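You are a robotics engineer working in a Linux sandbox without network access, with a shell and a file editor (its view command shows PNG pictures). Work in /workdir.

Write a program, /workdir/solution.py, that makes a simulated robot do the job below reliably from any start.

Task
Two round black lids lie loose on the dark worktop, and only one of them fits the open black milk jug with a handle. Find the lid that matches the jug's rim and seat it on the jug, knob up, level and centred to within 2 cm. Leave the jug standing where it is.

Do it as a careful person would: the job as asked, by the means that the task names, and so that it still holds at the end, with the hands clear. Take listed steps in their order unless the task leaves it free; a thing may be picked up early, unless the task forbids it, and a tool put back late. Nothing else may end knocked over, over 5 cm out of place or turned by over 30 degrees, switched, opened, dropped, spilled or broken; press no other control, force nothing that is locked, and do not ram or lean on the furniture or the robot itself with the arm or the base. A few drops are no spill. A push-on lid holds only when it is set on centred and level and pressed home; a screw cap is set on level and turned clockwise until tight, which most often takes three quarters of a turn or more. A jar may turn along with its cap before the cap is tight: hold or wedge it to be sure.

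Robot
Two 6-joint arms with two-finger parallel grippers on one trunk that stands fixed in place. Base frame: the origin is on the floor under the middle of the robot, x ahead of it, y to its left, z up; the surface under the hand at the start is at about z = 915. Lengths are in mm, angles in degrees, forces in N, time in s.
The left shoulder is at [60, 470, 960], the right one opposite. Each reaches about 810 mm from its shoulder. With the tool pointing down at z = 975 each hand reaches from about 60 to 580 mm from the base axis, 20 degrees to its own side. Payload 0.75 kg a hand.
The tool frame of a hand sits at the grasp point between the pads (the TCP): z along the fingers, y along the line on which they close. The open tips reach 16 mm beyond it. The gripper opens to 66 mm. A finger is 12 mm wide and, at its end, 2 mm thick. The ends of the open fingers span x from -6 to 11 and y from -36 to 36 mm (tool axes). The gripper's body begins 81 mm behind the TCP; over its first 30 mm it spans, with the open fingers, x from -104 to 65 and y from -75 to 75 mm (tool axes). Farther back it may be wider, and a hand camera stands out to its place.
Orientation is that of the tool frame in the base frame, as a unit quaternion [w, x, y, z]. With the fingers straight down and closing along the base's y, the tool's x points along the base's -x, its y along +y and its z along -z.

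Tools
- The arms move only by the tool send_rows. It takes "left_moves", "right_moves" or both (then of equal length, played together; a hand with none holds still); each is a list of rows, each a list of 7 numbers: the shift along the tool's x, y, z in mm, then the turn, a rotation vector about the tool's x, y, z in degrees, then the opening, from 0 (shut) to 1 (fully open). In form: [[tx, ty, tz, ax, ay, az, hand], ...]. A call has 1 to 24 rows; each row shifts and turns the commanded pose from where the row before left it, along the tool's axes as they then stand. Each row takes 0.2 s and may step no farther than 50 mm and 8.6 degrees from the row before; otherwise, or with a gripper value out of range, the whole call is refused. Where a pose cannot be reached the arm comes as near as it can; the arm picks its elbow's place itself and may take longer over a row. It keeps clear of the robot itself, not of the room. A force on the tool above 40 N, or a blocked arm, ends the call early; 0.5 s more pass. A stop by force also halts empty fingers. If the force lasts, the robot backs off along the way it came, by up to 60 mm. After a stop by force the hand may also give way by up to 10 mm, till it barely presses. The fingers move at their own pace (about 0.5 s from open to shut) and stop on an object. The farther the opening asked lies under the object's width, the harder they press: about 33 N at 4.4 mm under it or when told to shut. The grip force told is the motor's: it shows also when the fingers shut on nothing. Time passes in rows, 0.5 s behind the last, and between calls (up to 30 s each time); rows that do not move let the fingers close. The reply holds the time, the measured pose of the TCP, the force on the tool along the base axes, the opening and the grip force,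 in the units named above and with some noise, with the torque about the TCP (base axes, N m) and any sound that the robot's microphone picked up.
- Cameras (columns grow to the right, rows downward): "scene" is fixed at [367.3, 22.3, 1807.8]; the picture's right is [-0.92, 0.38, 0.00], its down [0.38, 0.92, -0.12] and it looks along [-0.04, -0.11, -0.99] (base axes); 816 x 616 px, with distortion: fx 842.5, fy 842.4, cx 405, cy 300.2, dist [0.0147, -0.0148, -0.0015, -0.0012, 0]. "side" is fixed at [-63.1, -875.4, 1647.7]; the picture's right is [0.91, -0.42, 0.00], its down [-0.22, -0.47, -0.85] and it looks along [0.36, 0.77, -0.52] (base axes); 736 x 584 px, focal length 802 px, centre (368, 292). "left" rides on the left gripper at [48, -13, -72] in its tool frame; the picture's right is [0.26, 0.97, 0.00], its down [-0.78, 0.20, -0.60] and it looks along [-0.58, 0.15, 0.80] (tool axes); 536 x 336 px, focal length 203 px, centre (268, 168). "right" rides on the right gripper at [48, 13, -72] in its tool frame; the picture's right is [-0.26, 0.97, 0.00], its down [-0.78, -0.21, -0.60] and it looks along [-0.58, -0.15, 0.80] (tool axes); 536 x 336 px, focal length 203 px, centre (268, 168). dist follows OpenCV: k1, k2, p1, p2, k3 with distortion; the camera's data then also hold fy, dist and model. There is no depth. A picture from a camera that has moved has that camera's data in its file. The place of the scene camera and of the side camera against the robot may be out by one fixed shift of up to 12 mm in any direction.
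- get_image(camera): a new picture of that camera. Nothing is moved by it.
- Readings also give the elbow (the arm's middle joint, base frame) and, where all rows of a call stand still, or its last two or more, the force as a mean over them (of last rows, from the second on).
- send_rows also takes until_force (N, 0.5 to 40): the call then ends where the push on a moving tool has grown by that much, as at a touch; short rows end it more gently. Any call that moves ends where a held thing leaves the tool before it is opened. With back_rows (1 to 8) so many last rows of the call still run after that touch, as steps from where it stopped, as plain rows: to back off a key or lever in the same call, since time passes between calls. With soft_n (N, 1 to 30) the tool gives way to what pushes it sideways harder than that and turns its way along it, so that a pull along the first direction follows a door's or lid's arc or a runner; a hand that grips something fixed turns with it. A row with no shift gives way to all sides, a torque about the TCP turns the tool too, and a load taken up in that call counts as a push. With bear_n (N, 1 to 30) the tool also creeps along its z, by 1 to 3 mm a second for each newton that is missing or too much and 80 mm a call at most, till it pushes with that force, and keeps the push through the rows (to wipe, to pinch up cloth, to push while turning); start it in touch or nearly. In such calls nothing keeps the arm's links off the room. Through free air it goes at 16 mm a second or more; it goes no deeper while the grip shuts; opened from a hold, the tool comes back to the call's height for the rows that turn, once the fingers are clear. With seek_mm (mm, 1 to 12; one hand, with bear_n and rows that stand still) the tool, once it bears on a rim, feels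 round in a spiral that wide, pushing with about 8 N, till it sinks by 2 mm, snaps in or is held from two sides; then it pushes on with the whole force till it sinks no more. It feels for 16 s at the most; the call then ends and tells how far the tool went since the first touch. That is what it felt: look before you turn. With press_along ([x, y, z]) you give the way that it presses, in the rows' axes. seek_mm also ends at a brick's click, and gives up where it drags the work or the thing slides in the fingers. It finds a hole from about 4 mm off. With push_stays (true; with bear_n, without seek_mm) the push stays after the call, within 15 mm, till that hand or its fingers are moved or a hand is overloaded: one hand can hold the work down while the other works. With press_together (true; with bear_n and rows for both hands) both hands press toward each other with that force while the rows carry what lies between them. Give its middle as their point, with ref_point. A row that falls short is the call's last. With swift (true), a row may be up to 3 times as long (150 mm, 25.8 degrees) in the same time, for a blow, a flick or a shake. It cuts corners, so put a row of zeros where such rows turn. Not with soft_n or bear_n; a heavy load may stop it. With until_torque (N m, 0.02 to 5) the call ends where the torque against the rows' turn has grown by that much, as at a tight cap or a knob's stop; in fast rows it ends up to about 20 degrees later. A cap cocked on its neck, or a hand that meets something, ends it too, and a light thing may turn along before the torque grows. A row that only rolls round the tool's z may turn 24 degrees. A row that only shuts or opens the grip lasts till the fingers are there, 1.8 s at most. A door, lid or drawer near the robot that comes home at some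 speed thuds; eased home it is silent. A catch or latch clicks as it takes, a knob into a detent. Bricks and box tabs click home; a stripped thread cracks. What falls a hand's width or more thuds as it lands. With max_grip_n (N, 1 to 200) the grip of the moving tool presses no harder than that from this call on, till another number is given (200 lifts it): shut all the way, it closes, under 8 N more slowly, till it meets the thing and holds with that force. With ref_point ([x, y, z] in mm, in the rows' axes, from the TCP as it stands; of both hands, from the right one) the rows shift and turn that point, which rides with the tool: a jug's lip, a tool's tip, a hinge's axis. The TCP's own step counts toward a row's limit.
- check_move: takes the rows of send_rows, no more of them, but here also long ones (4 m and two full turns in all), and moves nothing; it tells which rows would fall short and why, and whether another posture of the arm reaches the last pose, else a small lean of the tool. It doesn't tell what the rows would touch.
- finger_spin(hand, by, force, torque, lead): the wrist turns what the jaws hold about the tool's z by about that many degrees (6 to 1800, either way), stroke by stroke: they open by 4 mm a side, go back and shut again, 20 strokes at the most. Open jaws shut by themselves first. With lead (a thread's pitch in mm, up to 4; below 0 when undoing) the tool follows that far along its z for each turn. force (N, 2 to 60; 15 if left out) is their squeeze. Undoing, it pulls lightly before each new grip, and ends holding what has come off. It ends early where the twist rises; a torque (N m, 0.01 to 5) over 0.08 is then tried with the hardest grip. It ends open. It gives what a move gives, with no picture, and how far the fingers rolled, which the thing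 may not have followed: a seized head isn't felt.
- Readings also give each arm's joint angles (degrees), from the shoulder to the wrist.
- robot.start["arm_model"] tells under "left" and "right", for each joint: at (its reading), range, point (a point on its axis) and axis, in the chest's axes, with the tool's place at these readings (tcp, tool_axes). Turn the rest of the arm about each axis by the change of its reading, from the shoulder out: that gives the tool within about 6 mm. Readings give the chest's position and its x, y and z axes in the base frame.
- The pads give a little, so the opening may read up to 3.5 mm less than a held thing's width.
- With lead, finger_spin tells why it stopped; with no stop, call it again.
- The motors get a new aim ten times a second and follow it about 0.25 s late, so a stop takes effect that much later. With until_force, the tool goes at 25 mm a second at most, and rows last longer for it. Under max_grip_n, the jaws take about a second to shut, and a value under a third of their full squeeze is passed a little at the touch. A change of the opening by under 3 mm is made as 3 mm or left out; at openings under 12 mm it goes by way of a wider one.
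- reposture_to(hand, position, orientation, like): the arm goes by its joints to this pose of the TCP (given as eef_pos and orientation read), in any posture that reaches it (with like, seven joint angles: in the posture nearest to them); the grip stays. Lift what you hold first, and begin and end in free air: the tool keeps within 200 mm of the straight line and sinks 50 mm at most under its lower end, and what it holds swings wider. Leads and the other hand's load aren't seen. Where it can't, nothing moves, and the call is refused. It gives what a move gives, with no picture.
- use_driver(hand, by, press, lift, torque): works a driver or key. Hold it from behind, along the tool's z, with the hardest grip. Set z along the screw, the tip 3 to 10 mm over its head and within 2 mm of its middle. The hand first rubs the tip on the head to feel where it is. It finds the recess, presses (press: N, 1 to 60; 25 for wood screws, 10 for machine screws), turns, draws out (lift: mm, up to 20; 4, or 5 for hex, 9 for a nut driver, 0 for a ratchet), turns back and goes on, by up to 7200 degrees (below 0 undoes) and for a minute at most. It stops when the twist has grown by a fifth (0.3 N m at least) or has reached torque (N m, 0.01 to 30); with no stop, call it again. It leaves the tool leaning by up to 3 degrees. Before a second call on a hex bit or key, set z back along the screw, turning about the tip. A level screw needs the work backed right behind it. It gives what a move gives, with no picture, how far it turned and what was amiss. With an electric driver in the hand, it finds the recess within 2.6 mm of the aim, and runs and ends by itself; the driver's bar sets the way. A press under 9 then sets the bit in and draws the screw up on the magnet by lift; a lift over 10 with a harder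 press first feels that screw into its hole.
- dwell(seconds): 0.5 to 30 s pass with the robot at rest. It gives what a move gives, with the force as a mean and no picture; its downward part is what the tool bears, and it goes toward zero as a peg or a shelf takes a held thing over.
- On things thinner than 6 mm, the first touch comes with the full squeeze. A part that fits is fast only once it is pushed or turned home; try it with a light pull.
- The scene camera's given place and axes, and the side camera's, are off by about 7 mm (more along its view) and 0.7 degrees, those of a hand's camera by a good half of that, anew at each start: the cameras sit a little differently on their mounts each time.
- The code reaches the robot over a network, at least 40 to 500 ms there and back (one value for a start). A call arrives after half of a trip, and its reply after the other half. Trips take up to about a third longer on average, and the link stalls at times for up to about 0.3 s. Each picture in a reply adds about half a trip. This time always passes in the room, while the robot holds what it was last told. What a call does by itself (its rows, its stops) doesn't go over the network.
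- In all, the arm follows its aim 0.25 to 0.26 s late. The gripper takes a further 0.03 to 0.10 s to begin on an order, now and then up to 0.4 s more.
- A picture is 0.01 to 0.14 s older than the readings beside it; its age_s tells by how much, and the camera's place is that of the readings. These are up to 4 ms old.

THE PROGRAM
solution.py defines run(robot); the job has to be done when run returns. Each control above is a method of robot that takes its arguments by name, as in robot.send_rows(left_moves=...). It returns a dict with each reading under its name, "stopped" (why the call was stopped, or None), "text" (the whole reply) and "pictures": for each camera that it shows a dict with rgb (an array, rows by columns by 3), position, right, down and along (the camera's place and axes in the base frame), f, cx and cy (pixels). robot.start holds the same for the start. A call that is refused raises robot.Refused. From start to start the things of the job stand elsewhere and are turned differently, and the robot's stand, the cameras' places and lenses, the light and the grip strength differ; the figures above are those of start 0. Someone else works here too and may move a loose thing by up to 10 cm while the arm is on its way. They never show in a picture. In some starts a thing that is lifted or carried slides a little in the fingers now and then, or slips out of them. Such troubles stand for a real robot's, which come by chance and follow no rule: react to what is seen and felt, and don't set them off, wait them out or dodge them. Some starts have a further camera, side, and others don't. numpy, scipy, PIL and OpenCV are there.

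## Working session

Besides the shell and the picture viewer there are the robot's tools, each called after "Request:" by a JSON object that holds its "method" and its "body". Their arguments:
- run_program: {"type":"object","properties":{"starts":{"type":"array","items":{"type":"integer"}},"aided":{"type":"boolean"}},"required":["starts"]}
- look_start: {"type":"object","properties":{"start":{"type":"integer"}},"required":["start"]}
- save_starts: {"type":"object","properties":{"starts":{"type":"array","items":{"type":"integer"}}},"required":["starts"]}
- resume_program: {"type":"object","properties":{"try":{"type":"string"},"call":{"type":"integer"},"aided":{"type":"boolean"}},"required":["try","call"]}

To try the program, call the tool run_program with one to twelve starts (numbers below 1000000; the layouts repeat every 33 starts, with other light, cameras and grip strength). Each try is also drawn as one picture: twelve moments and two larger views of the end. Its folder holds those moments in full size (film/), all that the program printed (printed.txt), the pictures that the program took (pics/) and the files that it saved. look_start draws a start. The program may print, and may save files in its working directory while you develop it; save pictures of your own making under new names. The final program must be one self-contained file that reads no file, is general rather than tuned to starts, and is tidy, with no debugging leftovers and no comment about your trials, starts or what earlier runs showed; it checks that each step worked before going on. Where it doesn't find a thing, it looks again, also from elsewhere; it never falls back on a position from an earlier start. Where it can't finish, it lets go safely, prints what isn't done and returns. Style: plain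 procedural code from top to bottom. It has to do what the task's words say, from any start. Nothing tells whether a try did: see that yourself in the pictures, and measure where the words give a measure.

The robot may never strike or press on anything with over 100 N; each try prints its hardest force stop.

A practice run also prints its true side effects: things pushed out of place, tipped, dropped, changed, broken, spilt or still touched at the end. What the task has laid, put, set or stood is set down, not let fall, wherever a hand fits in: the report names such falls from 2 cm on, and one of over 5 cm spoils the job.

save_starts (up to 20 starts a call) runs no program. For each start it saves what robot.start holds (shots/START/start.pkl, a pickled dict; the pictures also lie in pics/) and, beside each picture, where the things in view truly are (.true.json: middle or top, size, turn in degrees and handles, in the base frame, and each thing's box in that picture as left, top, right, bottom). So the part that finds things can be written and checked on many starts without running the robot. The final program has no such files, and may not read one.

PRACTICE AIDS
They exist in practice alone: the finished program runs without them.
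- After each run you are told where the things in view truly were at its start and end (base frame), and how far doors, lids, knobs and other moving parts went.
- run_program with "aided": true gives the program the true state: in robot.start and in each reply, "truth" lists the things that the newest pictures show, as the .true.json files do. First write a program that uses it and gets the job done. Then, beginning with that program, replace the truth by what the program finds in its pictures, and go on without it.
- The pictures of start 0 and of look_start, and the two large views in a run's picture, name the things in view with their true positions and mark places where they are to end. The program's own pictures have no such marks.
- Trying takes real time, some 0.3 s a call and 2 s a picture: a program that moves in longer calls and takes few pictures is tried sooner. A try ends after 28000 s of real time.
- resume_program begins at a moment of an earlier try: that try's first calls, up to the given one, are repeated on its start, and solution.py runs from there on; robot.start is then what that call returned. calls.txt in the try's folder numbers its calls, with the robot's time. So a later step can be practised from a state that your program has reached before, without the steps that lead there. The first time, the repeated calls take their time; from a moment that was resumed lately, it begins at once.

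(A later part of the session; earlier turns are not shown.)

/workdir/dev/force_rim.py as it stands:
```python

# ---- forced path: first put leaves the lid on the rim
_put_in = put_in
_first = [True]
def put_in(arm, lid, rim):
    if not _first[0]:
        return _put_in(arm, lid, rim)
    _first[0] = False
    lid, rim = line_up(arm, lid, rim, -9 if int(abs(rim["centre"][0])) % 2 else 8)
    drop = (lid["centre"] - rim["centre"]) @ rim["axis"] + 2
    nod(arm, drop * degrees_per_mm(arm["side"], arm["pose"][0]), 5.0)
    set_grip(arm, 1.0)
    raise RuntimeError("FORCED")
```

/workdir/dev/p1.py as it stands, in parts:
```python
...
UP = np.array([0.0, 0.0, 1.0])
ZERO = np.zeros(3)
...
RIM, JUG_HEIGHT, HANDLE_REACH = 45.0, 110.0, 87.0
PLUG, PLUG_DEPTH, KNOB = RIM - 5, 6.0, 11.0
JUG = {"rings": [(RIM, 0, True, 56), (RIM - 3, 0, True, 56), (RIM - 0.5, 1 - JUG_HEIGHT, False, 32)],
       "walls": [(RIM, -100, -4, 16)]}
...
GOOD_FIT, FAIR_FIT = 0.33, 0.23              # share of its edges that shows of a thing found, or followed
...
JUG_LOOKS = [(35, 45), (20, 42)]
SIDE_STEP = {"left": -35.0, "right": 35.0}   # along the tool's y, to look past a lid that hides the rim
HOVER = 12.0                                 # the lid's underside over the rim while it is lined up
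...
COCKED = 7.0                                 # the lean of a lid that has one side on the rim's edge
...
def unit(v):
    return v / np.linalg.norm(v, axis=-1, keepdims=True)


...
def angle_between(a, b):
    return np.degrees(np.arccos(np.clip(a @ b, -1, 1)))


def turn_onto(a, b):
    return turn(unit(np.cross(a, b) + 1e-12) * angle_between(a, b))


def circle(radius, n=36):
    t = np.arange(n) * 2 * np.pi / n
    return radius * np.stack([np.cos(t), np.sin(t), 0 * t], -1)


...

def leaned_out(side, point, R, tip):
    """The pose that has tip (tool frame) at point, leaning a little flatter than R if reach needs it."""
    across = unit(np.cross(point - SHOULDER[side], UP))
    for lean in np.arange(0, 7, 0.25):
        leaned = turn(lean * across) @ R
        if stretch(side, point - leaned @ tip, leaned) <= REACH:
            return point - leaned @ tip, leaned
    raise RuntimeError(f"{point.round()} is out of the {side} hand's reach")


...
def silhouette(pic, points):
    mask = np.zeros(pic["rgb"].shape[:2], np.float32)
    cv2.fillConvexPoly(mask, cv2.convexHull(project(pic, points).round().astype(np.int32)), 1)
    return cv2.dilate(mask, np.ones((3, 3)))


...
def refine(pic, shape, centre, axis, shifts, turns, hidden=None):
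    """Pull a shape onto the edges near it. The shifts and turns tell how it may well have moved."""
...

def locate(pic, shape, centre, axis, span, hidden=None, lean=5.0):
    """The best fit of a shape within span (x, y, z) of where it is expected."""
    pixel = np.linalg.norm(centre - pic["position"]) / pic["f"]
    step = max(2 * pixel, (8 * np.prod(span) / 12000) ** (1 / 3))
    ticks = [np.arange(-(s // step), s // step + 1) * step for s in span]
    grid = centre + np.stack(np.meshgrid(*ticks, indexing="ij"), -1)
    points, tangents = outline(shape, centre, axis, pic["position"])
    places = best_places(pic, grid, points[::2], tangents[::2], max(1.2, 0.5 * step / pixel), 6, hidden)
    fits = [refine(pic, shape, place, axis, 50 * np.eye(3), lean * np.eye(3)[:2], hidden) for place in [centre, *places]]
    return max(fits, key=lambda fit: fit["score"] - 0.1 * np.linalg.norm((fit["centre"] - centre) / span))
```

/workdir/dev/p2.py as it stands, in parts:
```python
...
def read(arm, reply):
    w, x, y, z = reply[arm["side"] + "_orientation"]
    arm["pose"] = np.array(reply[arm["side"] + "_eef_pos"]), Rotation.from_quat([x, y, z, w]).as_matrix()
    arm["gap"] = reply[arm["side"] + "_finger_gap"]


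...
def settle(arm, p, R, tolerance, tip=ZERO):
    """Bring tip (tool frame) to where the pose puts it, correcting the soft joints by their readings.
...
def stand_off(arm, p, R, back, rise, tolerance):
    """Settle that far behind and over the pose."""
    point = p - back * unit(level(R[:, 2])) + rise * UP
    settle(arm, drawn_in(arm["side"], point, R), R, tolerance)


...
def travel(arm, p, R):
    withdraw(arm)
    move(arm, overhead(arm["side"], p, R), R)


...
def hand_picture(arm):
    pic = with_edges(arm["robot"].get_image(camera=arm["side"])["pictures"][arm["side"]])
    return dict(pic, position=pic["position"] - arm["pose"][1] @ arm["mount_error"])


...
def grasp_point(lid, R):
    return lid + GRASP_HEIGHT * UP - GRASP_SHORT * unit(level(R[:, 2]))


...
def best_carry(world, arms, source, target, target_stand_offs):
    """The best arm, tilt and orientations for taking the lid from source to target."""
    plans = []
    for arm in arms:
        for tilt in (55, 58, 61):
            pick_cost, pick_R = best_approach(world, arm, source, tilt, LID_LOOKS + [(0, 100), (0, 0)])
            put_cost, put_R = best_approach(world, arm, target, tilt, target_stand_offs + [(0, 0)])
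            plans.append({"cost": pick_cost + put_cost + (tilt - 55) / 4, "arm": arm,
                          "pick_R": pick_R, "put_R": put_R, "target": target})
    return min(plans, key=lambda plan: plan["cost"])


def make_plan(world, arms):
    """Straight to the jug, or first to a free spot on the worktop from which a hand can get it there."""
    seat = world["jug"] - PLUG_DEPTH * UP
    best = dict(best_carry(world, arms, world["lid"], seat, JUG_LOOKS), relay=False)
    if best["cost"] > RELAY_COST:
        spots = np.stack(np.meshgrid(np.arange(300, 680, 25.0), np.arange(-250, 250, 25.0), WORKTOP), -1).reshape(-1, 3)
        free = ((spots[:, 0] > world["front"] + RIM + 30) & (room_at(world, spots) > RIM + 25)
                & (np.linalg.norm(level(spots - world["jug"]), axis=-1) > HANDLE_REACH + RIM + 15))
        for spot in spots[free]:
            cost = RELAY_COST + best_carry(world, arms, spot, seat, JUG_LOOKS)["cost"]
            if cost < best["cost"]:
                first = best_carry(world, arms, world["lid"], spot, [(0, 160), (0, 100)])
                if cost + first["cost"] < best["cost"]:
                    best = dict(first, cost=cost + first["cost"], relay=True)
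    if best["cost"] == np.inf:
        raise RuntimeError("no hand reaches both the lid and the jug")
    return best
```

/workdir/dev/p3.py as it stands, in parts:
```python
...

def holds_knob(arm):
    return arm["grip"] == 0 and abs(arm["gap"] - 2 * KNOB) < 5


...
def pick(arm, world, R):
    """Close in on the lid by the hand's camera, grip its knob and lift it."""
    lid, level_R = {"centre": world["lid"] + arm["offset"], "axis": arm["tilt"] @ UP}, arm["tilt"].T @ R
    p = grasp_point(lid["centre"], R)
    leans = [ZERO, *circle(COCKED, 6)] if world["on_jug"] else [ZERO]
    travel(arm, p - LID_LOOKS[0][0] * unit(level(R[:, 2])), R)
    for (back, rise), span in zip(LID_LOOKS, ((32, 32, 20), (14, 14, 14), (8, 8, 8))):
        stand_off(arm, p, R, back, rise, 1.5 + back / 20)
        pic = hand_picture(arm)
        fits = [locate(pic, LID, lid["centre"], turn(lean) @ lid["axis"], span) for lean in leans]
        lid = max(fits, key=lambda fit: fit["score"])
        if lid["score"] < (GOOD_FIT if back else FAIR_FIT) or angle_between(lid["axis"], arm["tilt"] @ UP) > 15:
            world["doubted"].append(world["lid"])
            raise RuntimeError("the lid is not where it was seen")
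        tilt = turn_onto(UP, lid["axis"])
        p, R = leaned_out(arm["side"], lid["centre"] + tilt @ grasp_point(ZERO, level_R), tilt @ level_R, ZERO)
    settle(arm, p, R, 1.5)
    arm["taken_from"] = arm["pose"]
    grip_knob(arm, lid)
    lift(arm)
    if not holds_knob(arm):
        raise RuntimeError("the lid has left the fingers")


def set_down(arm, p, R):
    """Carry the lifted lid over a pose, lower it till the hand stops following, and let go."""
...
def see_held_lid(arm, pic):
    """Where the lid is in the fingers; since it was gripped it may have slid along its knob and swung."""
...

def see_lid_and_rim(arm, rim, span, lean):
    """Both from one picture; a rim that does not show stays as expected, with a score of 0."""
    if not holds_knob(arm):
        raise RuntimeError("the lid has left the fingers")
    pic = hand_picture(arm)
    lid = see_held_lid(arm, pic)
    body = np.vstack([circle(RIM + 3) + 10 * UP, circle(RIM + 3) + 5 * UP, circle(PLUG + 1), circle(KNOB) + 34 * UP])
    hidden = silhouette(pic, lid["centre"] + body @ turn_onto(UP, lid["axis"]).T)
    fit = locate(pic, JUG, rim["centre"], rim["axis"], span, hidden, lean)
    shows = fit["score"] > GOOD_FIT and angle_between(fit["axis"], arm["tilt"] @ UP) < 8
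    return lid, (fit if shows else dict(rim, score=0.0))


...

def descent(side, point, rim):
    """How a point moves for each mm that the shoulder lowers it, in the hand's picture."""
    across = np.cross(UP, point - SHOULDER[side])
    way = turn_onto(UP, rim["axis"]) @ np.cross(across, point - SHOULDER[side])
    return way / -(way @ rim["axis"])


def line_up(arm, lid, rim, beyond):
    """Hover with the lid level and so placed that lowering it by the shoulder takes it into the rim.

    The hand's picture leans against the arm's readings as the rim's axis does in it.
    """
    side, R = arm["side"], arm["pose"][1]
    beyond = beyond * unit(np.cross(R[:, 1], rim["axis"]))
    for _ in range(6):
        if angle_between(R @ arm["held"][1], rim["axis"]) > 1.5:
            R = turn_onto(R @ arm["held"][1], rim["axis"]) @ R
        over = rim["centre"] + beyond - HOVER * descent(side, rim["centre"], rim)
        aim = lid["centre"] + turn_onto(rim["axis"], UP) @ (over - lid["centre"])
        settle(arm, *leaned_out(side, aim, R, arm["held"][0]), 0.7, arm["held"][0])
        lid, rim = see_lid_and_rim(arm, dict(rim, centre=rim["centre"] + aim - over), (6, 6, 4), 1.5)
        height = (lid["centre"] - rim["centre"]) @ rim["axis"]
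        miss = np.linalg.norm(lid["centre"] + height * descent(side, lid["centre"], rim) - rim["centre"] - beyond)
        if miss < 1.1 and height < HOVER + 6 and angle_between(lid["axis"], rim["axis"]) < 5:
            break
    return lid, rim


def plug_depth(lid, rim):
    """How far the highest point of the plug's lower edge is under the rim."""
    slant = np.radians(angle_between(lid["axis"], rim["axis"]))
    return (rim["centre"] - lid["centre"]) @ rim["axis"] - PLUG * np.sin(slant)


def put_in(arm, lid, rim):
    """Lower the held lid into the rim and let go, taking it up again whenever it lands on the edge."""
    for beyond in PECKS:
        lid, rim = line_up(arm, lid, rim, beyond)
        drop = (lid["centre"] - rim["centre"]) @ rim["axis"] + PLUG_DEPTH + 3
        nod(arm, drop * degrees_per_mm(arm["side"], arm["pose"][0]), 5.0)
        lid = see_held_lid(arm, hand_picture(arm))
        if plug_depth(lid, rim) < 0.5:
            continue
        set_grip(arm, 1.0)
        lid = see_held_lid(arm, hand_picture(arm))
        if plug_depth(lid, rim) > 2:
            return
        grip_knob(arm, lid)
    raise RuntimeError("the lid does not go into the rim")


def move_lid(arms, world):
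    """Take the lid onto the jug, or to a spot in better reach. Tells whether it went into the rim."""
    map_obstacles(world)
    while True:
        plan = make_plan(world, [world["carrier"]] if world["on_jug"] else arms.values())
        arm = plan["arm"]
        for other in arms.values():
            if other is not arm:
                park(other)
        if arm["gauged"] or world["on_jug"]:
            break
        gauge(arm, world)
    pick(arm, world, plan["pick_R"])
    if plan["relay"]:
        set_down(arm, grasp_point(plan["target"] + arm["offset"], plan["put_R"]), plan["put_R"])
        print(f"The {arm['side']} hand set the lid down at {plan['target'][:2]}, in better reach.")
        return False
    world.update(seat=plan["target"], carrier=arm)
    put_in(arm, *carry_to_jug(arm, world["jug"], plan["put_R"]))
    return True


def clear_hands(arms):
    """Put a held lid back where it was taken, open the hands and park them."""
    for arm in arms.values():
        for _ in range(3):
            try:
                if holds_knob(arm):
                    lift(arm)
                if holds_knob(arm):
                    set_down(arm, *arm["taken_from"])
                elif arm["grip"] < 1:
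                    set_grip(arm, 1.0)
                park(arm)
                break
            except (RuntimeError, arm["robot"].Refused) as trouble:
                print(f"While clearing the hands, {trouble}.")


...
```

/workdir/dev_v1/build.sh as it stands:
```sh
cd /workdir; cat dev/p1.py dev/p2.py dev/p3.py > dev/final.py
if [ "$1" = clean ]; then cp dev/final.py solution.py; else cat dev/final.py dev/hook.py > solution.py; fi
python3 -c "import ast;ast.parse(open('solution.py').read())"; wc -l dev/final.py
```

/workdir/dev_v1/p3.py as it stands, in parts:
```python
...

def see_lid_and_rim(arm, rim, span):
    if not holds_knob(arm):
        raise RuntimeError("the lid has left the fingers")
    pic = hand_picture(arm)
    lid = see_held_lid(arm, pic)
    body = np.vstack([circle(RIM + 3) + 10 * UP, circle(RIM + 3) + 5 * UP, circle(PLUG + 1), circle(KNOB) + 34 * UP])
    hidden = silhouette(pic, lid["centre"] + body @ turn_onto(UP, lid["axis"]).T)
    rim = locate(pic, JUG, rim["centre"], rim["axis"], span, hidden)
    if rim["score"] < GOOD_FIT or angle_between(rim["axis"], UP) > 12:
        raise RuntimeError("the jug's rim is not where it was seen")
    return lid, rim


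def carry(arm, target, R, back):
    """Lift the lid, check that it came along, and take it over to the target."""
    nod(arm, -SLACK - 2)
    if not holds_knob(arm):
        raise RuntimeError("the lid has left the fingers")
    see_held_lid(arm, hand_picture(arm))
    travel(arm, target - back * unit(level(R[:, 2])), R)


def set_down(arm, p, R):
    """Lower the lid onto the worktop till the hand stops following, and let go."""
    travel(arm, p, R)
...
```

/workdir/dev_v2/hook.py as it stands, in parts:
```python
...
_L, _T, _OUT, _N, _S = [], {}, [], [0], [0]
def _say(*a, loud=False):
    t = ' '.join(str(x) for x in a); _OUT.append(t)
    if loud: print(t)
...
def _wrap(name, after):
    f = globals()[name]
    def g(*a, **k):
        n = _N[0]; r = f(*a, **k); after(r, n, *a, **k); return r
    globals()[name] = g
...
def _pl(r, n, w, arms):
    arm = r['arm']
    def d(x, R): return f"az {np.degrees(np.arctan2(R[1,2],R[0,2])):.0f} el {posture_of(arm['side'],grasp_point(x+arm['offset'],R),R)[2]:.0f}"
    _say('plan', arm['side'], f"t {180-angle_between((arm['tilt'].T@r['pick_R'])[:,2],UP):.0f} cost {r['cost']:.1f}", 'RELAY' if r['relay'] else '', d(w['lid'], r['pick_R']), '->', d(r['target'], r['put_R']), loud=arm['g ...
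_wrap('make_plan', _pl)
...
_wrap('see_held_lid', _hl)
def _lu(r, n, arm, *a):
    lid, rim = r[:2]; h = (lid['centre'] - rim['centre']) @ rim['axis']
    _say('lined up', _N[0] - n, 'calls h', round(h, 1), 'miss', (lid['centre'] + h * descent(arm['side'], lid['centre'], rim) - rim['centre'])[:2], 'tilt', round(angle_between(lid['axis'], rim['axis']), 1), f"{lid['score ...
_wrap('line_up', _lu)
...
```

```bash
cd /workdir; grep -h '^depth' runs/01[4-9]_*/log.txt | awk '{print $3, $6, $7}' | sort -n | awk '$2=="(1036.0,"' | head -12 | tr '\n' ';'; echo
python3 - <<'EOF'
def sub(f,a,b):
    s=open(f).read(); assert s.count(a)==1,(f,a,s.count(a)); open(f,'w').write(s.replace(a,b))
sub('dev/p1.py','SIDE_STEP = {"left": -35.0, "right": 35.0}','SIDE_STEP = {"left": -45.0, "right": 45.0}')
sub('dev/p1.py','''def leaned_out(side, point, R, tip):''','''def leaned_out(side, point, R, tip, most=7.0):''')
sub('dev/p1.py','np.arange(0, 7, 0.25)','np.arange(0, most, 0.25)')
sub('dev/p1.py','''def locate(pic, shape, centre, axis, span, hidden=None, lean=5.0):
    """The best fit of a shape within span (x, y, z) of where it is expected."""''','''def locate(pic, shape, centre, axis, span, hidden=None, slide=50.0, lean=5.0):
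    """The best fit of a shape within span (x, y, z) of where it is expected; slide and lean rein the fit in."""''')
sub('dev/p1.py','''    fits = [refine(pic, shape, place, axis, 50 * np.eye(3), lean * np.eye(3)[:2], hidden) for place in [centre, *places]]
''','''    shifts, turns = slide * np.eye(3), lean * np.eye(3)[:2]
    fits = [refine(pic, shape, place, axis, shifts, turns, hidden) for place in [centre, *places]]
''')
sub('dev/p2.py','''    for arm in arms:
        for tilt in (55, 58, 61):''','''    for arm in arms.values():
        for tilt in (55, 58, 61):''')
sub('dev/p2.py','''    """Straight to the jug, or first to a free spot on the worktop from which a hand can get it there."""
    seat = world["jug"] - PLUG_DEPTH * UP
    best = dict(best_carry(world, arms, world["lid"], seat, JUG_LOOKS), relay=False)
''','''    """Straight to the jug, or first to a free spot on the worktop from which a hand can get it there.

    A lid that lies on the jug without being seated always comes off first.
    """
    seat, best = world["jug"] - PLUG_DEPTH * UP, {"cost": np.inf}
    if not world["on_jug"]:
        best = dict(best_carry(world, arms, world["lid"], seat, JUG_LOOKS), relay=False)
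''')
sub('dev/p3.py','''def holds_knob(arm):''','''def grasp_pose(side, centre, axis, level_R, most_lean=7.0):
    """The pose, as read, for the knob of a lid that the hand's camera sees at that centre and axis."""
    tilt = turn_onto(UP, axis)
    return leaned_out(side, centre + tilt @ grasp_point(ZERO, level_R), tilt @ level_R, ZERO, most_lean)


def sight_rim(arm, world, R):
    """Hover with the hand still empty, to see the rim from the very posture in which the lid may hide it."""
    rim, level_R = {"centre": world["jug"] + arm["offset"], "axis": arm["tilt"] @ UP}, arm["tilt"].T @ R
    travel(arm, grasp_point(rim["centre"], R), R)
    for height, span in ((HOVER + 15, (24, 24, 18)), (HOVER, (6, 6, 6))):
        settle(arm, *grasp_pose(arm["side"], rim["centre"] + height * UP, rim["axis"], level_R, 10), 3)
        rim = locate(hand_picture(arm), JUG, rim["centre"], rim["axis"], span)
        if rim["score"] < GOOD_FIT or angle_between(rim["axis"], arm["tilt"] @ UP) > 8:
            arm["gauged"] = False
            raise RuntimeError("the jug's rim is not where it was seen")
    return rim


def holds_knob(arm):''')
sub('dev/p3.py','''    leans = [ZERO, *circle(COCKED, 6)] if world["on_jug"] else [ZERO]
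''','''    leans, slack = ([ZERO, *circle(COCKED, 6)], COCKED) if world["on_jug"] else ([ZERO], 0)
''')
sub('dev/p3.py','''angle_between(lid["axis"], arm["tilt"] @ UP) > 15:''','''angle_between(lid["axis"], UP) > 15 + slack:''')
sub('dev/p3.py','''        tilt = turn_onto(UP, lid["axis"])
        p, R = leaned_out(arm["side"], lid["centre"] + tilt @ grasp_point(ZERO, level_R), tilt @ level_R, ZERO)
''','''        p, R = grasp_pose(arm["side"], lid["centre"], lid["axis"], level_R, 7 + slack)
''')
s=open('dev/p3.py').read()
a=s.index('def see_lid_and_rim'); b=s.index('def descent')
s=s[:a]+'''def see_lid_and_rim(arm, rim, span):
    """Both from one picture; a rim that does not show stays as expected, with a score of 0."""
    if not holds_knob(arm):
        raise RuntimeError("the lid has left the fingers")
    pic = hand_picture(arm)
    lid = see_held_lid(arm, pic)
    body = np.vstack([circle(RIM + 3) + 10 * UP, circle(RIM + 3) + 5 * UP, circle(PLUG + 1), circle(KNOB) + 34 * UP])
    hidden = silhouette(pic, lid["centre"] + body @ turn_onto(UP, lid["axis"]).T)
    fit = locate(pic, JUG, rim["centre"], rim["axis"], (span, span, 0.7 * span), hidden, span / 3, span / 5)
    shows = fit["score"] > GOOD_FIT and angle_between(fit["axis"], arm["tilt"] @ UP) < 8
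    return lid, (fit if shows else dict(rim, score=0.0))


def carry_to_jug(arm, rim, R):
    """Bring the lifted lid near the rim and see, under it or else beside it, that the jug still stands there."""
    p = grasp_point(rim["centre"] - PLUG_DEPTH * UP, R)
    for (back, rise), aside in zip(JUG_LOOKS, (0, SIDE_STEP[arm["side"]])):
        stand_off(arm, p + aside * R[:, 1], R, back, rise, 4)
        if see_lid_and_rim(arm, rim, 12)[1]["score"]:
            return
    raise RuntimeError("the jug does not show past the lid")


'''+s[b:]
a=s.index('def line_up'); b=s.index('        height = (lid["centre"] - rim["centre"]) @ rim["axis"]')
s=s[:a]+'''def line_up(arm, rim, beyond):
    """Hover with the lid level and so placed that lowering it by the shoulder takes it into the rim."""
    side, R = arm["side"], arm["pose"][1]
    beyond = beyond * unit(np.cross(R[:, 1], rim["axis"]))
    for _ in range(6):
        if angle_between(R @ arm["held"][1], rim["axis"]) > 1.5:
            R = turn_onto(R @ arm["held"][1], rim["axis"]) @ R
        over = rim["centre"] + beyond - HOVER * descent(side, rim["centre"], rim)
        settle(arm, *leaned_out(side, over, R, arm["held"][0]), 0.7, arm["held"][0])
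        lid, rim = see_lid_and_rim(arm, rim, 5)
'''+s[b:]
open('dev/p3.py','w').write(s)
sub('dev/p3.py','def put_in(arm, lid, rim):','def put_in(arm, rim):')
sub('dev/p3.py','line_up(arm, lid, rim, beyond)','line_up(arm, rim, beyond)')
sub('dev/p3.py','plug_depth(lid, rim) > 2:','plug_depth(lid, rim) > PLUG_DEPTH / 2:')
sub('dev/p3.py','make_plan(world, [world["carrier"]] if world["on_jug"] else arms.values())','make_plan(world, arms)')
sub('dev/p3.py','''    pick(arm, world, plan["pick_R"])
    if plan["relay"]:
        set_down(arm, grasp_point(plan["target"] + arm["offset"], plan["put_R"]), plan["put_R"])
        print(f"The {arm['side']} hand set the lid down at {plan['target'][:2]}, in better reach.")
        return False
    world.update(seat=plan["target"], carrier=arm)
    put_in(arm, *carry_to_jug(arm, world["jug"], plan["put_R"]))
''','''    if plan["relay"]:
        pick(arm, world, plan["pick_R"])
        set_down(arm, grasp_point(plan["target"] + arm["offset"], plan["put_R"]), plan["put_R"])
        print(f"The {arm['side']} hand set the lid down at {plan['target'][:2]}, to be taken from there.")
        return False
    rim = sight_rim(arm, world, plan["put_R"])
    pick(arm, world, plan["pick_R"])
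    world["seat"] = plan["target"]
    carry_to_jug(arm, rim, plan["put_R"])
    put_in(arm, rim)
''')
sub('dev/p3.py','"""Take the lid onto the jug, or to a spot in better reach. Tells whether it went into the rim."""','"""Take the lid onto the jug, or to a spot from which to take it there. Tells whether it went into the rim."""')
sub('dev/hook.py','''def _lu(r, n, arm, *a):''','''def _sr(r, n, arm, *a):
    _S.append(r); _say('sighted', _N[0] - n, 'calls', r['centre'], f"{r['score']:.2f}")
_wrap('sight_rim', _sr)
def _lu(r, n, arm, *a):''')
sub('dev/hook.py','''slid {(arm['held'][0]-arm['gripped'][0])@arm['gripped'][1]:.0f}", loud=True)''','''slid {(arm['held'][0]-arm['gripped'][0])@arm['gripped'][1]:.0f}", 'vs sighted', rim['centre'] - _S[-1]['centre'], f"{_S[-1]['score']:.2f}", loud=True)''')
sub('dev/hook.py',"loud=arm['gauged'])","loud=arm['gauged'] or w['on_jug'])")
s=open('dev/force_rim.py').read().replace('(arm, lid, rim):','(arm, rim):').replace('_put_in(arm, lid, rim)','_put_in(arm, rim)').replace('line_up(arm, lid, rim,','line_up(arm, rim,')
open('dev/force_rim.py','w').write(s)
EOF
grep -n 'lean=' dev/p?.py; sh dev/build.sh; cat dev/force_rim.py >> solution.py; python3 -m pyflakes dev/final.py 2>&1 | head
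```

```text
1.3 (1036.0, 0);1.9 (1036.0, 0);3.0 (1036.0, 0);3.0 (1036.0, 0);3.4 (1036.0, 0);3.5 (1036.0, 0);3.6 (1036.0, 1);3.8 (1036.0, 0);3.9 (1036.0, 0);3.9 (1036.0, 0);4.0 (1036.0, 0);4.0 (1036.0, 0);
dev/p1.py:252:def locate(pic, shape, centre, axis, span, hidden=None, slide=50.0, lean=5.0):
dev/p2.py:14:    fingers = locate(pic, FINGERS, ZERO, UP, (11, 11, 11), lean=0.01)
dev/p2.py:159:        fit = locate(pic, shape, place, UP, (14, 14, 28), lean=0.3)
dev/p3.py:19:def grasp_pose(side, centre, axis, level_R, most_lean=7.0):
818 dev/final.py
python3.13: No module named pyflakes
```

Request:
{"method": "run_program", "body": {"starts": [83,84,85], "aided": true}}

```text
start 83: the program ran to its end; ended at 215 s after 140 calls; force stops 0; side effects: none; picture: runs/022_start83/film.png
truly, at the start (base frame, mm): frother lid middle [374.0, -177.0, 932.0], turned -11.0 degrees; frother jug middle [500.0, 85.0, 970.0], turned 67.0 degrees; frother whisk middle [492.0, 66.0, 929.0], turned to 0.0 degrees (shut 0.0, open 360.0); blender lid middle [460.0, -360.0, 934.0], turned 0.0 degrees; capsule lid middle [628.0, -200.0, 1147.0], turned to -0.0 degrees (shut 0.0, open 100.0); used mug middle [523.0, 291.0, 961.0], turned 40.0 degrees; dishwasher rinse button middle [348.0, 310.0, 830.0], slid to -0.0 (shut 0.0, open 2.0); dishwasher wash button middle [348.0, 360.0, 830.0], slid to -0.0 (shut 0.0, open 2.0); capsule coffee machine middle [708.0, -200.0, 1027.0], turned -90.0 degrees; short coffee button middle [730.0, -174.0, 1142.0], slid to -0.0 (shut 0.0, open 2.0); long coffee button middle [730.0, -226.0, 1142.0], slid to -0.0 (shut 0.0, open 2.0)
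truly, at the end (base frame, mm): frother lid middle [493.0, 67.0, 1036.0], turned 18.0 degrees; frother jug middle [501.0, 85.0, 970.0], turned 67.0 degrees; blender lid middle [460.0, -360.0, 934.0], turned 0.0 degrees; dishwasher wash button middle [348.0, 360.0, 830.0], slid to -0.0 (shut 0.0, open 2.0); dishwasher rinse button middle [348.0, 310.0, 830.0], slid to -0.0 (shut 0.0, open 2.0); used mug middle [523.0, 291.0, 961.0], turned 40.0 degrees
truly, parts that move: frother whisk turns from 0 (shut) to 360 (open) degrees: 0 at the start, 0 to 0 on the way, -0 at the end; capsule lid turns from 0 (shut) to 100 (open) degrees: -0 at the start, -0 to -0 on the way, -0 at the end; dishwasher rinse button slides from 0 (shut) to 2 (open) mm: -0 at the start, -0 to -0 on the way, -0 at the end; dishwasher wash button slides from 0 (shut) to 2 (open) mm: -0 at the start, -0 to -0 on the way, -0 at the end; short coffee button slides from 0 (shut) to 2 (open) mm: -0 at the start, -0 to -0 on the way, -0 at the end; long coffee button slides from 0 (shut) to 2 (open) mm: -0 at the start, -0 to -0 on the way, -0 at the end; frother button slides from 0 (shut) to 2 (open) mm: -0 at the start, -0 to -0 on the way, -0 at the end
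plan left t 55 cost 0.0  az -65 el 47 -> az -37 el 79
lined up 30 calls h 11.9 miss [ 7.4 -4.3] tilt 0.6 0.34 0.39 slid 1 vs sighted [ 0.2 -0.   0. ] 0.60
Looking again, as FORCED.
plan left t 55 cost 3.1 RELAY az -37 el 77 -> az -59 el 44
The left hand set the lid down at [ 450. -150.], to be taken from there.
plan left t 55 cost 0.1  az -59 el 42 -> az -37 el 79
lined up 13 calls h 11.2 miss [ 1.  -0.4] tilt 1.1 0.41 0.00 slid -1 vs sighted [0. 0. 0.] 0.57
depth 134 4.0 tilt 1.1 (1037.0, 1)
depth 136 5.0 tilt 0.8 (1036.0, 0)
The lid is seated on the jug.
time 214.8 calls 140 pics 27 stops 0

start 84: the program ran to its end; ended at 227 s after 112 calls; force stops 1, the hardest at 40 N; side effects: none; picture: runs/022_start84/film.png
truly, at the start (base frame, mm): frother lid middle [485.0, -200.0, 932.0], turned -116.0 degrees; frother jug middle [507.0, 104.0, 970.0], turned -144.0 degrees; frother whisk middle [524.0, 116.0, 929.0], turned to 0.0 degrees (shut 0.0, open 360.0); blender lid middle [560.0, -360.0, 934.0], turned 0.0 degrees; capsule lid middle [728.0, -200.0, 1147.0], turned to -0.0 degrees (shut 0.0, open 100.0); used mug middle [623.0, 291.0, 961.0], turned 40.0 degrees
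truly, at the end (base frame, mm): frother lid middle [524.0, 118.0, 1036.0], turned -63.0 degrees; frother jug middle [508.0, 104.0, 970.0], turned -144.0 degrees
truly, parts that move: frother whisk turns from 0 (shut) to 360 (open) degrees: 0 at the start, 0 to 0 on the way, -0 at the end; capsule lid turns from 0 (shut) to 100 (open) degrees: -0 at the start, -0 to -0 on the way, -0 at the end; frother button slides from 0 (shut) to 2 (open) mm: -0 at the start, -0 to -0 on the way, -0 at the end; pot cupboard right door turns from 0 (shut) to 88 (open) degrees: 0 at the start, 0 to 0 on the way, 0 at the end
plan right t 61 cost 3.7  az 18 el 110 -> az 53 el 20
lined up 9 calls h 13.1 miss [4.4 6.5] tilt 3.3 0.40 0.52 slid 2 vs sighted [-0.  -0.  -0.1] 0.54
Looking again, as FORCED.
plan left t 55 cost 7.4 RELAY az -28 el 81 -> az -32 el 33
The left hand set the lid down at [550. -75.], to be taken from there.
plan right t 61 cost 3.7  az 24 el 75 -> az 53 el 20
lined up 3 calls h 14.3 miss [0.5 0.3] tilt 0.6 0.39 0.60 slid -1 vs sighted [-0.1  0.1 -0.4] 0.54
depth 106 4.9 tilt 1.0 (1037.0, 1)
depth 108 5.5 tilt 1.0 (1036.0, 0)
The lid is seated on the jug.
time 226.0 calls 112 pics 24 stops 1

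start 85: the program ran to its end; ended at 287 s after 162 calls; force stops 11, the hardest at 40 N; side effects: none; picture: runs/022_start85/film.png
truly, at the start (base frame, mm): frother lid middle [459.0, -205.0, 932.0], turned 106.0 degrees; frother jug middle [617.0, 13.0, 970.0], turned 130.0 degrees; blender lid middle [510.0, -360.0, 934.0], turned 0.0 degrees; capsule lid middle [678.0, -200.0, 1147.0], turned to -0.0 degrees (shut 0.0, open 100.0); used mug middle [573.0, 291.0, 961.0], turned 40.0 degrees; dishwasher rinse button middle [398.0, 310.0, 830.0], slid to -0.0 (shut 0.0, open 2.0); frother whisk middle [630.0, -3.0, 929.0], turned to 0.0 degrees (shut 0.0, open 360.0); dishwasher wash button middle [398.0, 360.0, 830.0], slid to -0.0 (shut 0.0, open 2.0)
truly, at the end (base frame, mm): frother lid middle [631.0, -3.0, 1036.0], turned 120.0 degrees; frother jug middle [617.0, 12.0, 970.0], turned 129.0 degrees; dishwasher wash button middle [398.0, 360.0, 830.0], slid to -0.0 (shut 0.0, open 2.0); blender lid middle [510.0, -360.0, 934.0], turned 0.0 degrees; dishwasher rinse button middle [398.0, 310.0, 830.0], slid to -0.0 (shut 0.0, open 2.0)
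truly, parts that move: capsule lid turns from 0 (shut) to 100 (open) degrees: -0 at the start, -0 to -0 on the way, -0 at the end; dishwasher rinse button slides from 0 (shut) to 2 (open) mm: -0 at the start, -0 to -0 on the way, -0 at the end; frother whisk turns from 0 (shut) to 360 (open) degrees: 0 at the start, 0 to 0 on the way, 0 at the end; dishwasher wash button slides from 0 (shut) to 2 (open) mm: -0 at the start, -0 to -0 on the way, -0 at the end; short coffee button slides from 0 (shut) to 2 (open) mm: -0 at the start, -0 to -0 on the way, -0 at the end; long coffee button slides from 0 (shut) to 2 (open) mm: -0 at the start, -0 to -0 on the way, -0 at the end; frother button slides from 0 (shut) to 2 (open) mm: -0 at the start, -0 to -0 on the way, -0 at the end; pot cupboard right door turns from 0 (shut) to 88 (open) degrees: 0 at the start, 0 to 0 on the way, 0 at the end
plan right t 61 cost 3.9  az 18 el 116 -> az 23 el 22
lined up 6 calls h 13.4 miss [-7.6 -3.3] tilt 0.4 0.44 0.49 slid -1 vs sighted [-0.5  0.2 -0.4] 0.54
Looking again, as FORCED.
plan right t 61 cost 9.9 RELAY az 23 el 26 -> az 25 el 93
The right hand set the lid down at [ 500. -100.], to be taken from there.
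plan right t 61 cost 3.6  az 25 el 94 -> az 23 el 23
lined up 45 calls h 9.7 miss [0.7 0.6] tilt 1.6 0.39 0.53 slid -1 vs sighted [-4.   0.7  0.5] 0.40
depth 155 4.1 tilt 0.9 (1036.0, 0)
depth 157 5.0 tilt 0.2 (1036.0, 0)
The lid is seated on the jug.
time 286.6 calls 162 pics 25 stops 11
```

```bash
cd /workdir; for r in runs/01[4-9]_*; do grep '^depth' $r/log.txt | tail -1 | awk '{printf "%s ", $3}'; done | tr ' ' '\n' | sort -n | tr '\n' ' '; echo; grep -v '^      #' runs/022_start85/log.txt | grep -v '^   held' | cut -c1-150 | sed 's/ z 970.0 tilt 0//' | grep -E 'JUG|sighted|settle|STOPP' | tail -48
```

```text
3.0 3.4 3.8 3.9 4.0 4.0 4.1 4.2 4.2 4.3 4.3 4.3 4.3 4.4 4.5 4.5 4.6 4.6 4.7 4.7 4.8 4.9 4.9 5.0 5.1 5.1 5.2 5.2 5.3 5.4 5.4 5.4 5.5 5.9 6.0 
   fit 6 JUG [ 630.8   -0.5 1028. ] d [-1.5  9.3  3. ] ax [-0.5 -1.2] 0.57 lid [459.0, -205.0, 932.0] tilt 0 jug [630.5  -3.1]
  settle 4 calls tol 3.0 [ 0.5 -1.7  1.1] bias [ 0.1  0.1 -0.3 -0.1  0.1 -0.5]
   fit 14 JUG [ 633.5    1.6 1026.7] d [3.5 3.8 1. ] ax [-0.4 -2.2] 0.49 lid [459.0, -205.0, 932.0] tilt 0 jug [630.5  -3.1]
  settle 1 calls tol 3.0 [-0.   0.1 -2. ] bias [ 0.  -0.8  1.  -0.4 -1.1  0.1]
   fit 16 JUG [ 629.     0.7 1027. ] d [-4.5 -0.9  0.3] ax [-0.8 -1.3] 0.54 lid [459.0, -205.0, 932.0] tilt 0 jug [630.5  -3.1]
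sighted 10 calls [ 629.     0.7 1027. ] 0.54
  settle 2 calls tol 5.2 [-1.6 -0.   1.5] bias [-0.1  0.6  0.5 -0.2 -0.2 -0.3]
  settle 2 calls tol 3.0 [-0.2 -0.3 -0.7] bias [-0.   0.9 -0.7  0.1 -0.5 -0. ]
  settle 1 calls tol 1.5 [-0.8  0.7  1.6] bias [-0.3  0.9 -0.8 -0.1 -0.2 -0.4]
  settle 4 calls tol 1.5 [ 0.2  0.1 -1.3] bias [-0.2  0.5  0.4  0.1 -0.2 -0.4]
  settle 2 calls tol 4.0 [ 0.9 -0.9 -0.9] bias [ 0.1  0.2 -0.3 -0.2 -0.5 -0.1]
   fit 36 JUG [ 629.3    1.6 1026.8] d [ 0.3  1.  -0.2] ax [-1.  -1.4] 0.57 lid [600.0, -17.0, 1081.0] tilt 1 jug [630.5  -3.1]
  settle 5 calls tol 0.7 [0.2 0.2 1. ] bias [ 0.  -0.2  0.1  0.  -0.6 -0.2]
   fit 42 JUG [ 628.5    0.9 1026.7] d [-0.5  0.2 -0.4] ax [-0.4 -1.2] 0.49 lid [621.0, -7.0, 1056.0] tilt 2 jug [630.5  -3.1]
lined up 6 calls h 13.4 miss [-7.6 -3.3] tilt 0.4 0.44 0.49 slid -1 vs sighted [-0.5  0.2 -0.4] 0.54
  settle 1 calls tol 5.2 [-1.  -4.2  2.1] bias [ 0.1  0.3 -0.7 -0.3 -0.7 -0.3]
  settle 2 calls tol 3.0 [1.3 2.1 2.9] bias [-0.1 -0.1  0.3  0.2  0.2 -0.2]
  settle 3 calls tol 1.5 [-0.2  0.4  0.2] bias [-0.1 -0.2  0.1 -0.1 -0.7 -0.2]
  settle 3 calls tol 1.5 [ 0.2  1.2 -1.5] bias [-0.2 -0.   0.1 -0.1 -0.4  0. ]
STOPPED 63 right in row  ): the force on the tool passed its limit at 40 el 18.4 lag [0. 0. 0. 0. 0. 0.]
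  settle 3 calls tol 15.0 [-0.1 -4.1  7.3] bias [ 0.2  0.9 -0.7  0.3  0.8  0. ]
  settle 2 calls tol 4.0 [-0.2  1.4 -2.8] bias [-0.1  0.2  0.6 -0.3  0.5  0.1]
  settle 4 calls tol 3.0 [-0.3 -1.6  0.7] bias [ 0.1  0.3 -0.2  0.3  0.4 -0. ]
   fit 86 JUG [ 631.6   -0.1 1026.5] d [1.4 3.1 0.7] ax [-1.2 -2.7] 0.50 lid [496.0, -95.0, 932.0] tilt 0 jug [630.2  -4.3]
  settle 1 calls tol 3.0 [ 0.6 -1.   2.8] bias [ 0.2 -0.2  0.9  0.1 -0.5 -0. ]
   fit 88 JUG [ 632.9   -0.8 1026.1] d [ 1.3 -0.7 -0.4] ax [-1.5 -2. ] 0.40 lid [496.0, -95.0, 932.0] tilt 0 jug [630.2  -4.3]
sighted 8 calls [ 632.9   -0.8 1026.1] 0.40
  settle 2 calls tol 5.2 [0.4 0.4 1.2] bias [0.2 0.2 0.4 0.4 1.1 0.2]
  settle 2 calls tol 3.0 [-0.8 -1.1 -0.9] bias [ 0.3  0.4 -0.5  0.5  0.5  0.4]
  settle 1 calls tol 1.5 [-1.1  1.   2.4] bias [ 0.1  0.5 -0.5  0.3  0.4  0.3]
  settle 2 calls tol 1.5 [0.9 0.3 0.7] bias [0.2 0.5 0.5 0.7 0.2 0.4]
  settle 4 calls tol 4.0 [-2.  -1.6  0.7] bias [ 0.1  0.4 -0.1  0.2 -0.   0.1]
   fit 108 JUG [ 629.6    0.7 1026.4] d [-3.3  1.5  0.4] ax [-0.8 -1.5] 0.53 lid [599.0, -20.0, 1079.0] tilt 1 jug [630.2  -4.3]
STOPPED 112 right in row  ): the force on the tool passed its limit at 40 el 21.400000000000002 lag [0. 0. 0. 0. 0. 0.]
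STOPPED 116 right in row  ): the force on the tool passed its limit at 40 el 20.5 lag [0. 0. 0. 0. 0. 0.]
STOPPED 117 right in row  ): the force on the tool passed its limit at 40 el 20.5 lag [0. 0. 0. 0. 0. 0.]
  settle 17 calls tol 0.7 [ 0.3  0.5 -1. ] bias [ 0.1  0.5  0.4 -0.1 -0.1 -0.1]
   fit 126 JUG [ 629.2   -0.  1026.9] d [-3.7  0.8  0.9] ax [-0.4 -1.3] 0.48 lid [633.0, -5.0, 1052.0] tilt 1 jug [630.2  -4.3]
STOPPED 127 right in row  ): the force on the tool passed its limit at 40 el 19.3 lag [0. 0. 0. 0. 0. 0.]
STOPPED 128 right in row  ): the force on the tool passed its limit at 40 el 19.9 lag [0. 0. 0. 0. 0. 0.]
STOPPED 130 right in row  ): the force on the tool passed its limit at 40 el 22.499999999999996 lag [0. 0. 0. 0. 0. 0.]
STOPPED 134 right in row  ): the force on the tool passed its limit at 40 el 22.3 lag [0. 0. 0. 0. 0. 0.]
STOPPED 138 right in row  ): the force on the tool passed its limit at 40 el 22.599999999999998 lag [0. 0. 0. 0. 0. 0.]
STOPPED 149 right in row  ): the force on the tool passed its limit at 40 el 21.3 lag [0. 0. 0. 0. 0. 0.]
  settle 26 calls tol 0.7 [ 0.3  0.6 -1.7] bias [ 0.   0.8 -0.5  0.3  0.5  0. ]
   fit 153 JUG [ 628.9   -0.1 1026.6] d [-0.3 -0.1 -0.4] ax [-0.3 -1.2] 0.53 lid [629.0, -4.0, 1051.0] tilt 1 jug [630.2  -4.3]
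lined up 45 calls h 9.7 miss [0.7 0.6] tilt 1.6 0.39 0.53 slid -1 vs sighted [-4.   0.7  0.5] 0.40
STOPPED 158 right in row  ): the force on the tool passed its limit at 40 el 21.3 lag [0. 0. 0. 0. 0. 0.]
```

```bash
cd /workdir; python3 dev/show.py 1.5 022_start85:14,16,86,88 022_start83:12,14; grep -E 'JUG|sighted' runs/022_start83/log.txt runs/022_start84/log.txt | cut -c1-130 | head -40
```

```text
runs/022_start83/log.txt:   fit 6 JUG [ 490.9   60.6 1030.8] d [-6.8 -3.6  5.8] ax [0.7 3.6] 0.55 lid [374.0, -177.0, 932.0] tilt 
runs/022_start83/log.txt:   fit 11 JUG [ 488.8   59.6 1028.9] d [-3.1 -6.3  0.5] ax [0.4 3.4] 0.54 lid [374.0, -177.0, 932.0] tilt
runs/022_start83/log.txt:   fit 13 JUG [ 488.1   60.3 1028.6] d [-0.7  0.7 -0.3] ax [0.4 3.5] 0.60 lid [374.0, -177.0, 932.0] tilt
runs/022_start83/log.txt:sighted 7 calls [ 488.1   60.3 1028.6] 0.60
runs/022_start83/log.txt:   fit 30 JUG [ 488.1   60.3 1028.6] d [0. 0. 0.] ax [0.4 3.5] 0.00 lid [463.0, 87.0, 1078.0] tilt 2 jug 
runs/022_start83/log.txt:   fit 32 JUG [ 486.5   59.  1026.1] d [-1.6 -1.3 -2.5] ax [0.8 3.3] 0.51 lid [452.0, 43.0, 1081.0] tilt 
runs/022_start83/log.txt:   fit 47 JUG [ 488.3   60.4 1028.5] d [ 0.3  0.1 -0.1] ax [0.3 3.3] 0.37 lid [500.0, 63.0, 1058.0] tilt 
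runs/022_start83/log.txt:   fit 62 JUG [ 488.3   60.3 1028.6] d [-0.  -0.1  0.1] ax [0.4 3.3] 0.39 lid [499.0, 63.0, 1053.0] tilt 
runs/022_start83/log.txt:lined up 30 calls h 11.9 miss [ 7.4 -4.3] tilt 0.6 0.34 0.39 slid 1 vs sighted [ 0.2 -0.   0. ] 0.60
runs/022_start83/log.txt:   fit 98 JUG [ 489.8   59.7 1028.7] d [-1.9 -6.3  0.3] ax [2.2 3.5] 0.54 lid [447.0, -148.0, 932.0] tilt
runs/022_start83/log.txt:   fit 100 JUG [ 488.5   60.6 1028.6] d [-1.3  0.9 -0.1] ax [0.2 3.3] 0.57 lid [447.0, -148.0, 932.0] til
runs/022_start83/log.txt:sighted 5 calls [ 488.5   60.6 1028.6] 0.57
runs/022_start83/log.txt:   fit 117 JUG [ 488.5   60.6 1028.6] d [0. 0. 0.] ax [0.2 3.3] 0.00 lid [465.0, 85.0, 1076.0] tilt 1 jug
runs/022_start83/log.txt:   fit 119 JUG [ 487.    59.2 1025.4] d [-1.5 -1.4 -3.3] ax [0.9 3.4] 0.48 lid [452.0, 43.0, 1075.0] tilt
runs/022_start83/log.txt:   fit 132 JUG [ 488.5   60.6 1028.6] d [0. 0. 0.] ax [0.2 3.3] 0.00 lid [492.0, 67.0, 1053.0] tilt 1 jug
runs/022_start83/log.txt:lined up 13 calls h 11.2 miss [ 1.  -0.4] tilt 1.1 0.41 0.00 slid -1 vs sighted [0. 0. 0.] 0.57
runs/022_start84/log.txt:   fit 6 JUG [ 526.6  113.4 1022.7] d [ -3.7 -10.8  -2.3] ax [ 1.7 -1.2] 0.66 lid [485.0, -200.0, 932.0] 
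runs/022_start84/log.txt:   fit 11 JUG [ 527.8  112.9 1024.1] d [-1.5  1.4  1. ] ax [ 1.5 -1.7] 0.57 lid [485.0, -200.0, 932.0] ti
runs/022_start84/log.txt:   fit 16 JUG [ 528.   112.2 1024.5] d [ 0.2 -0.6  0.5] ax [ 1.4 -1.4] 0.54 lid [485.0, -200.0, 932.0] ti
runs/022_start84/log.txt:sighted 10 calls [ 528.   112.2 1024.5] 0.54
runs/022_start84/log.txt:   fit 36 JUG [ 527.4  113.2 1023.7] d [-0.6  0.9 -0.8] ax [ 1.7 -1.6] 0.61 lid [503.0, 86.0, 1081.0] til
runs/022_start84/log.txt:   fit 45 JUG [ 528.   112.2 1024.4] d [-0.  -0.  -0.1] ax [ 1.7 -1.3] 0.52 lid [527.0, 121.0, 1055.0] ti
runs/022_start84/log.txt:lined up 9 calls h 13.1 miss [4.4 6.5] tilt 3.3 0.40 0.52 slid 2 vs sighted [-0.  -0.  -0.1] 0.54
runs/022_start84/log.txt:   fit 82 JUG [ 527.7  112.5 1024.1] d [-1.2  1.   1. ] ax [ 1.1 -1.8] 0.50 lid [559.0, -69.0, 932.0] til
runs/022_start84/log.txt:   fit 85 JUG [ 528.   111.9 1024.5] d [ 0.4 -0.6  0.5] ax [ 1.4 -1.3] 0.54 lid [559.0, -69.0, 932.0] til
runs/022_start84/log.txt:sighted 6 calls [ 528.   111.9 1024.5] 0.54
runs/022_start84/log.txt:   fit 101 JUG [ 527.4  113.  1023.7] d [-0.7  1.1 -0.8] ax [ 1.9 -1.5] 0.58 lid [506.0, 87.0, 1079.0] ti
runs/022_start84/log.txt:   fit 104 JUG [ 528.   112.  1024.1] d [-0.1  0.1 -0.4] ax [ 2.  -1.1] 0.60 lid [523.0, 115.0, 1057.0] t
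runs/022_start84/log.txt:lined up 3 calls h 14.3 miss [0.5 0.3] tilt 0.6 0.39 0.60 slid -1 vs sighted [-0.1  0.1 -0.4] 0.54
```

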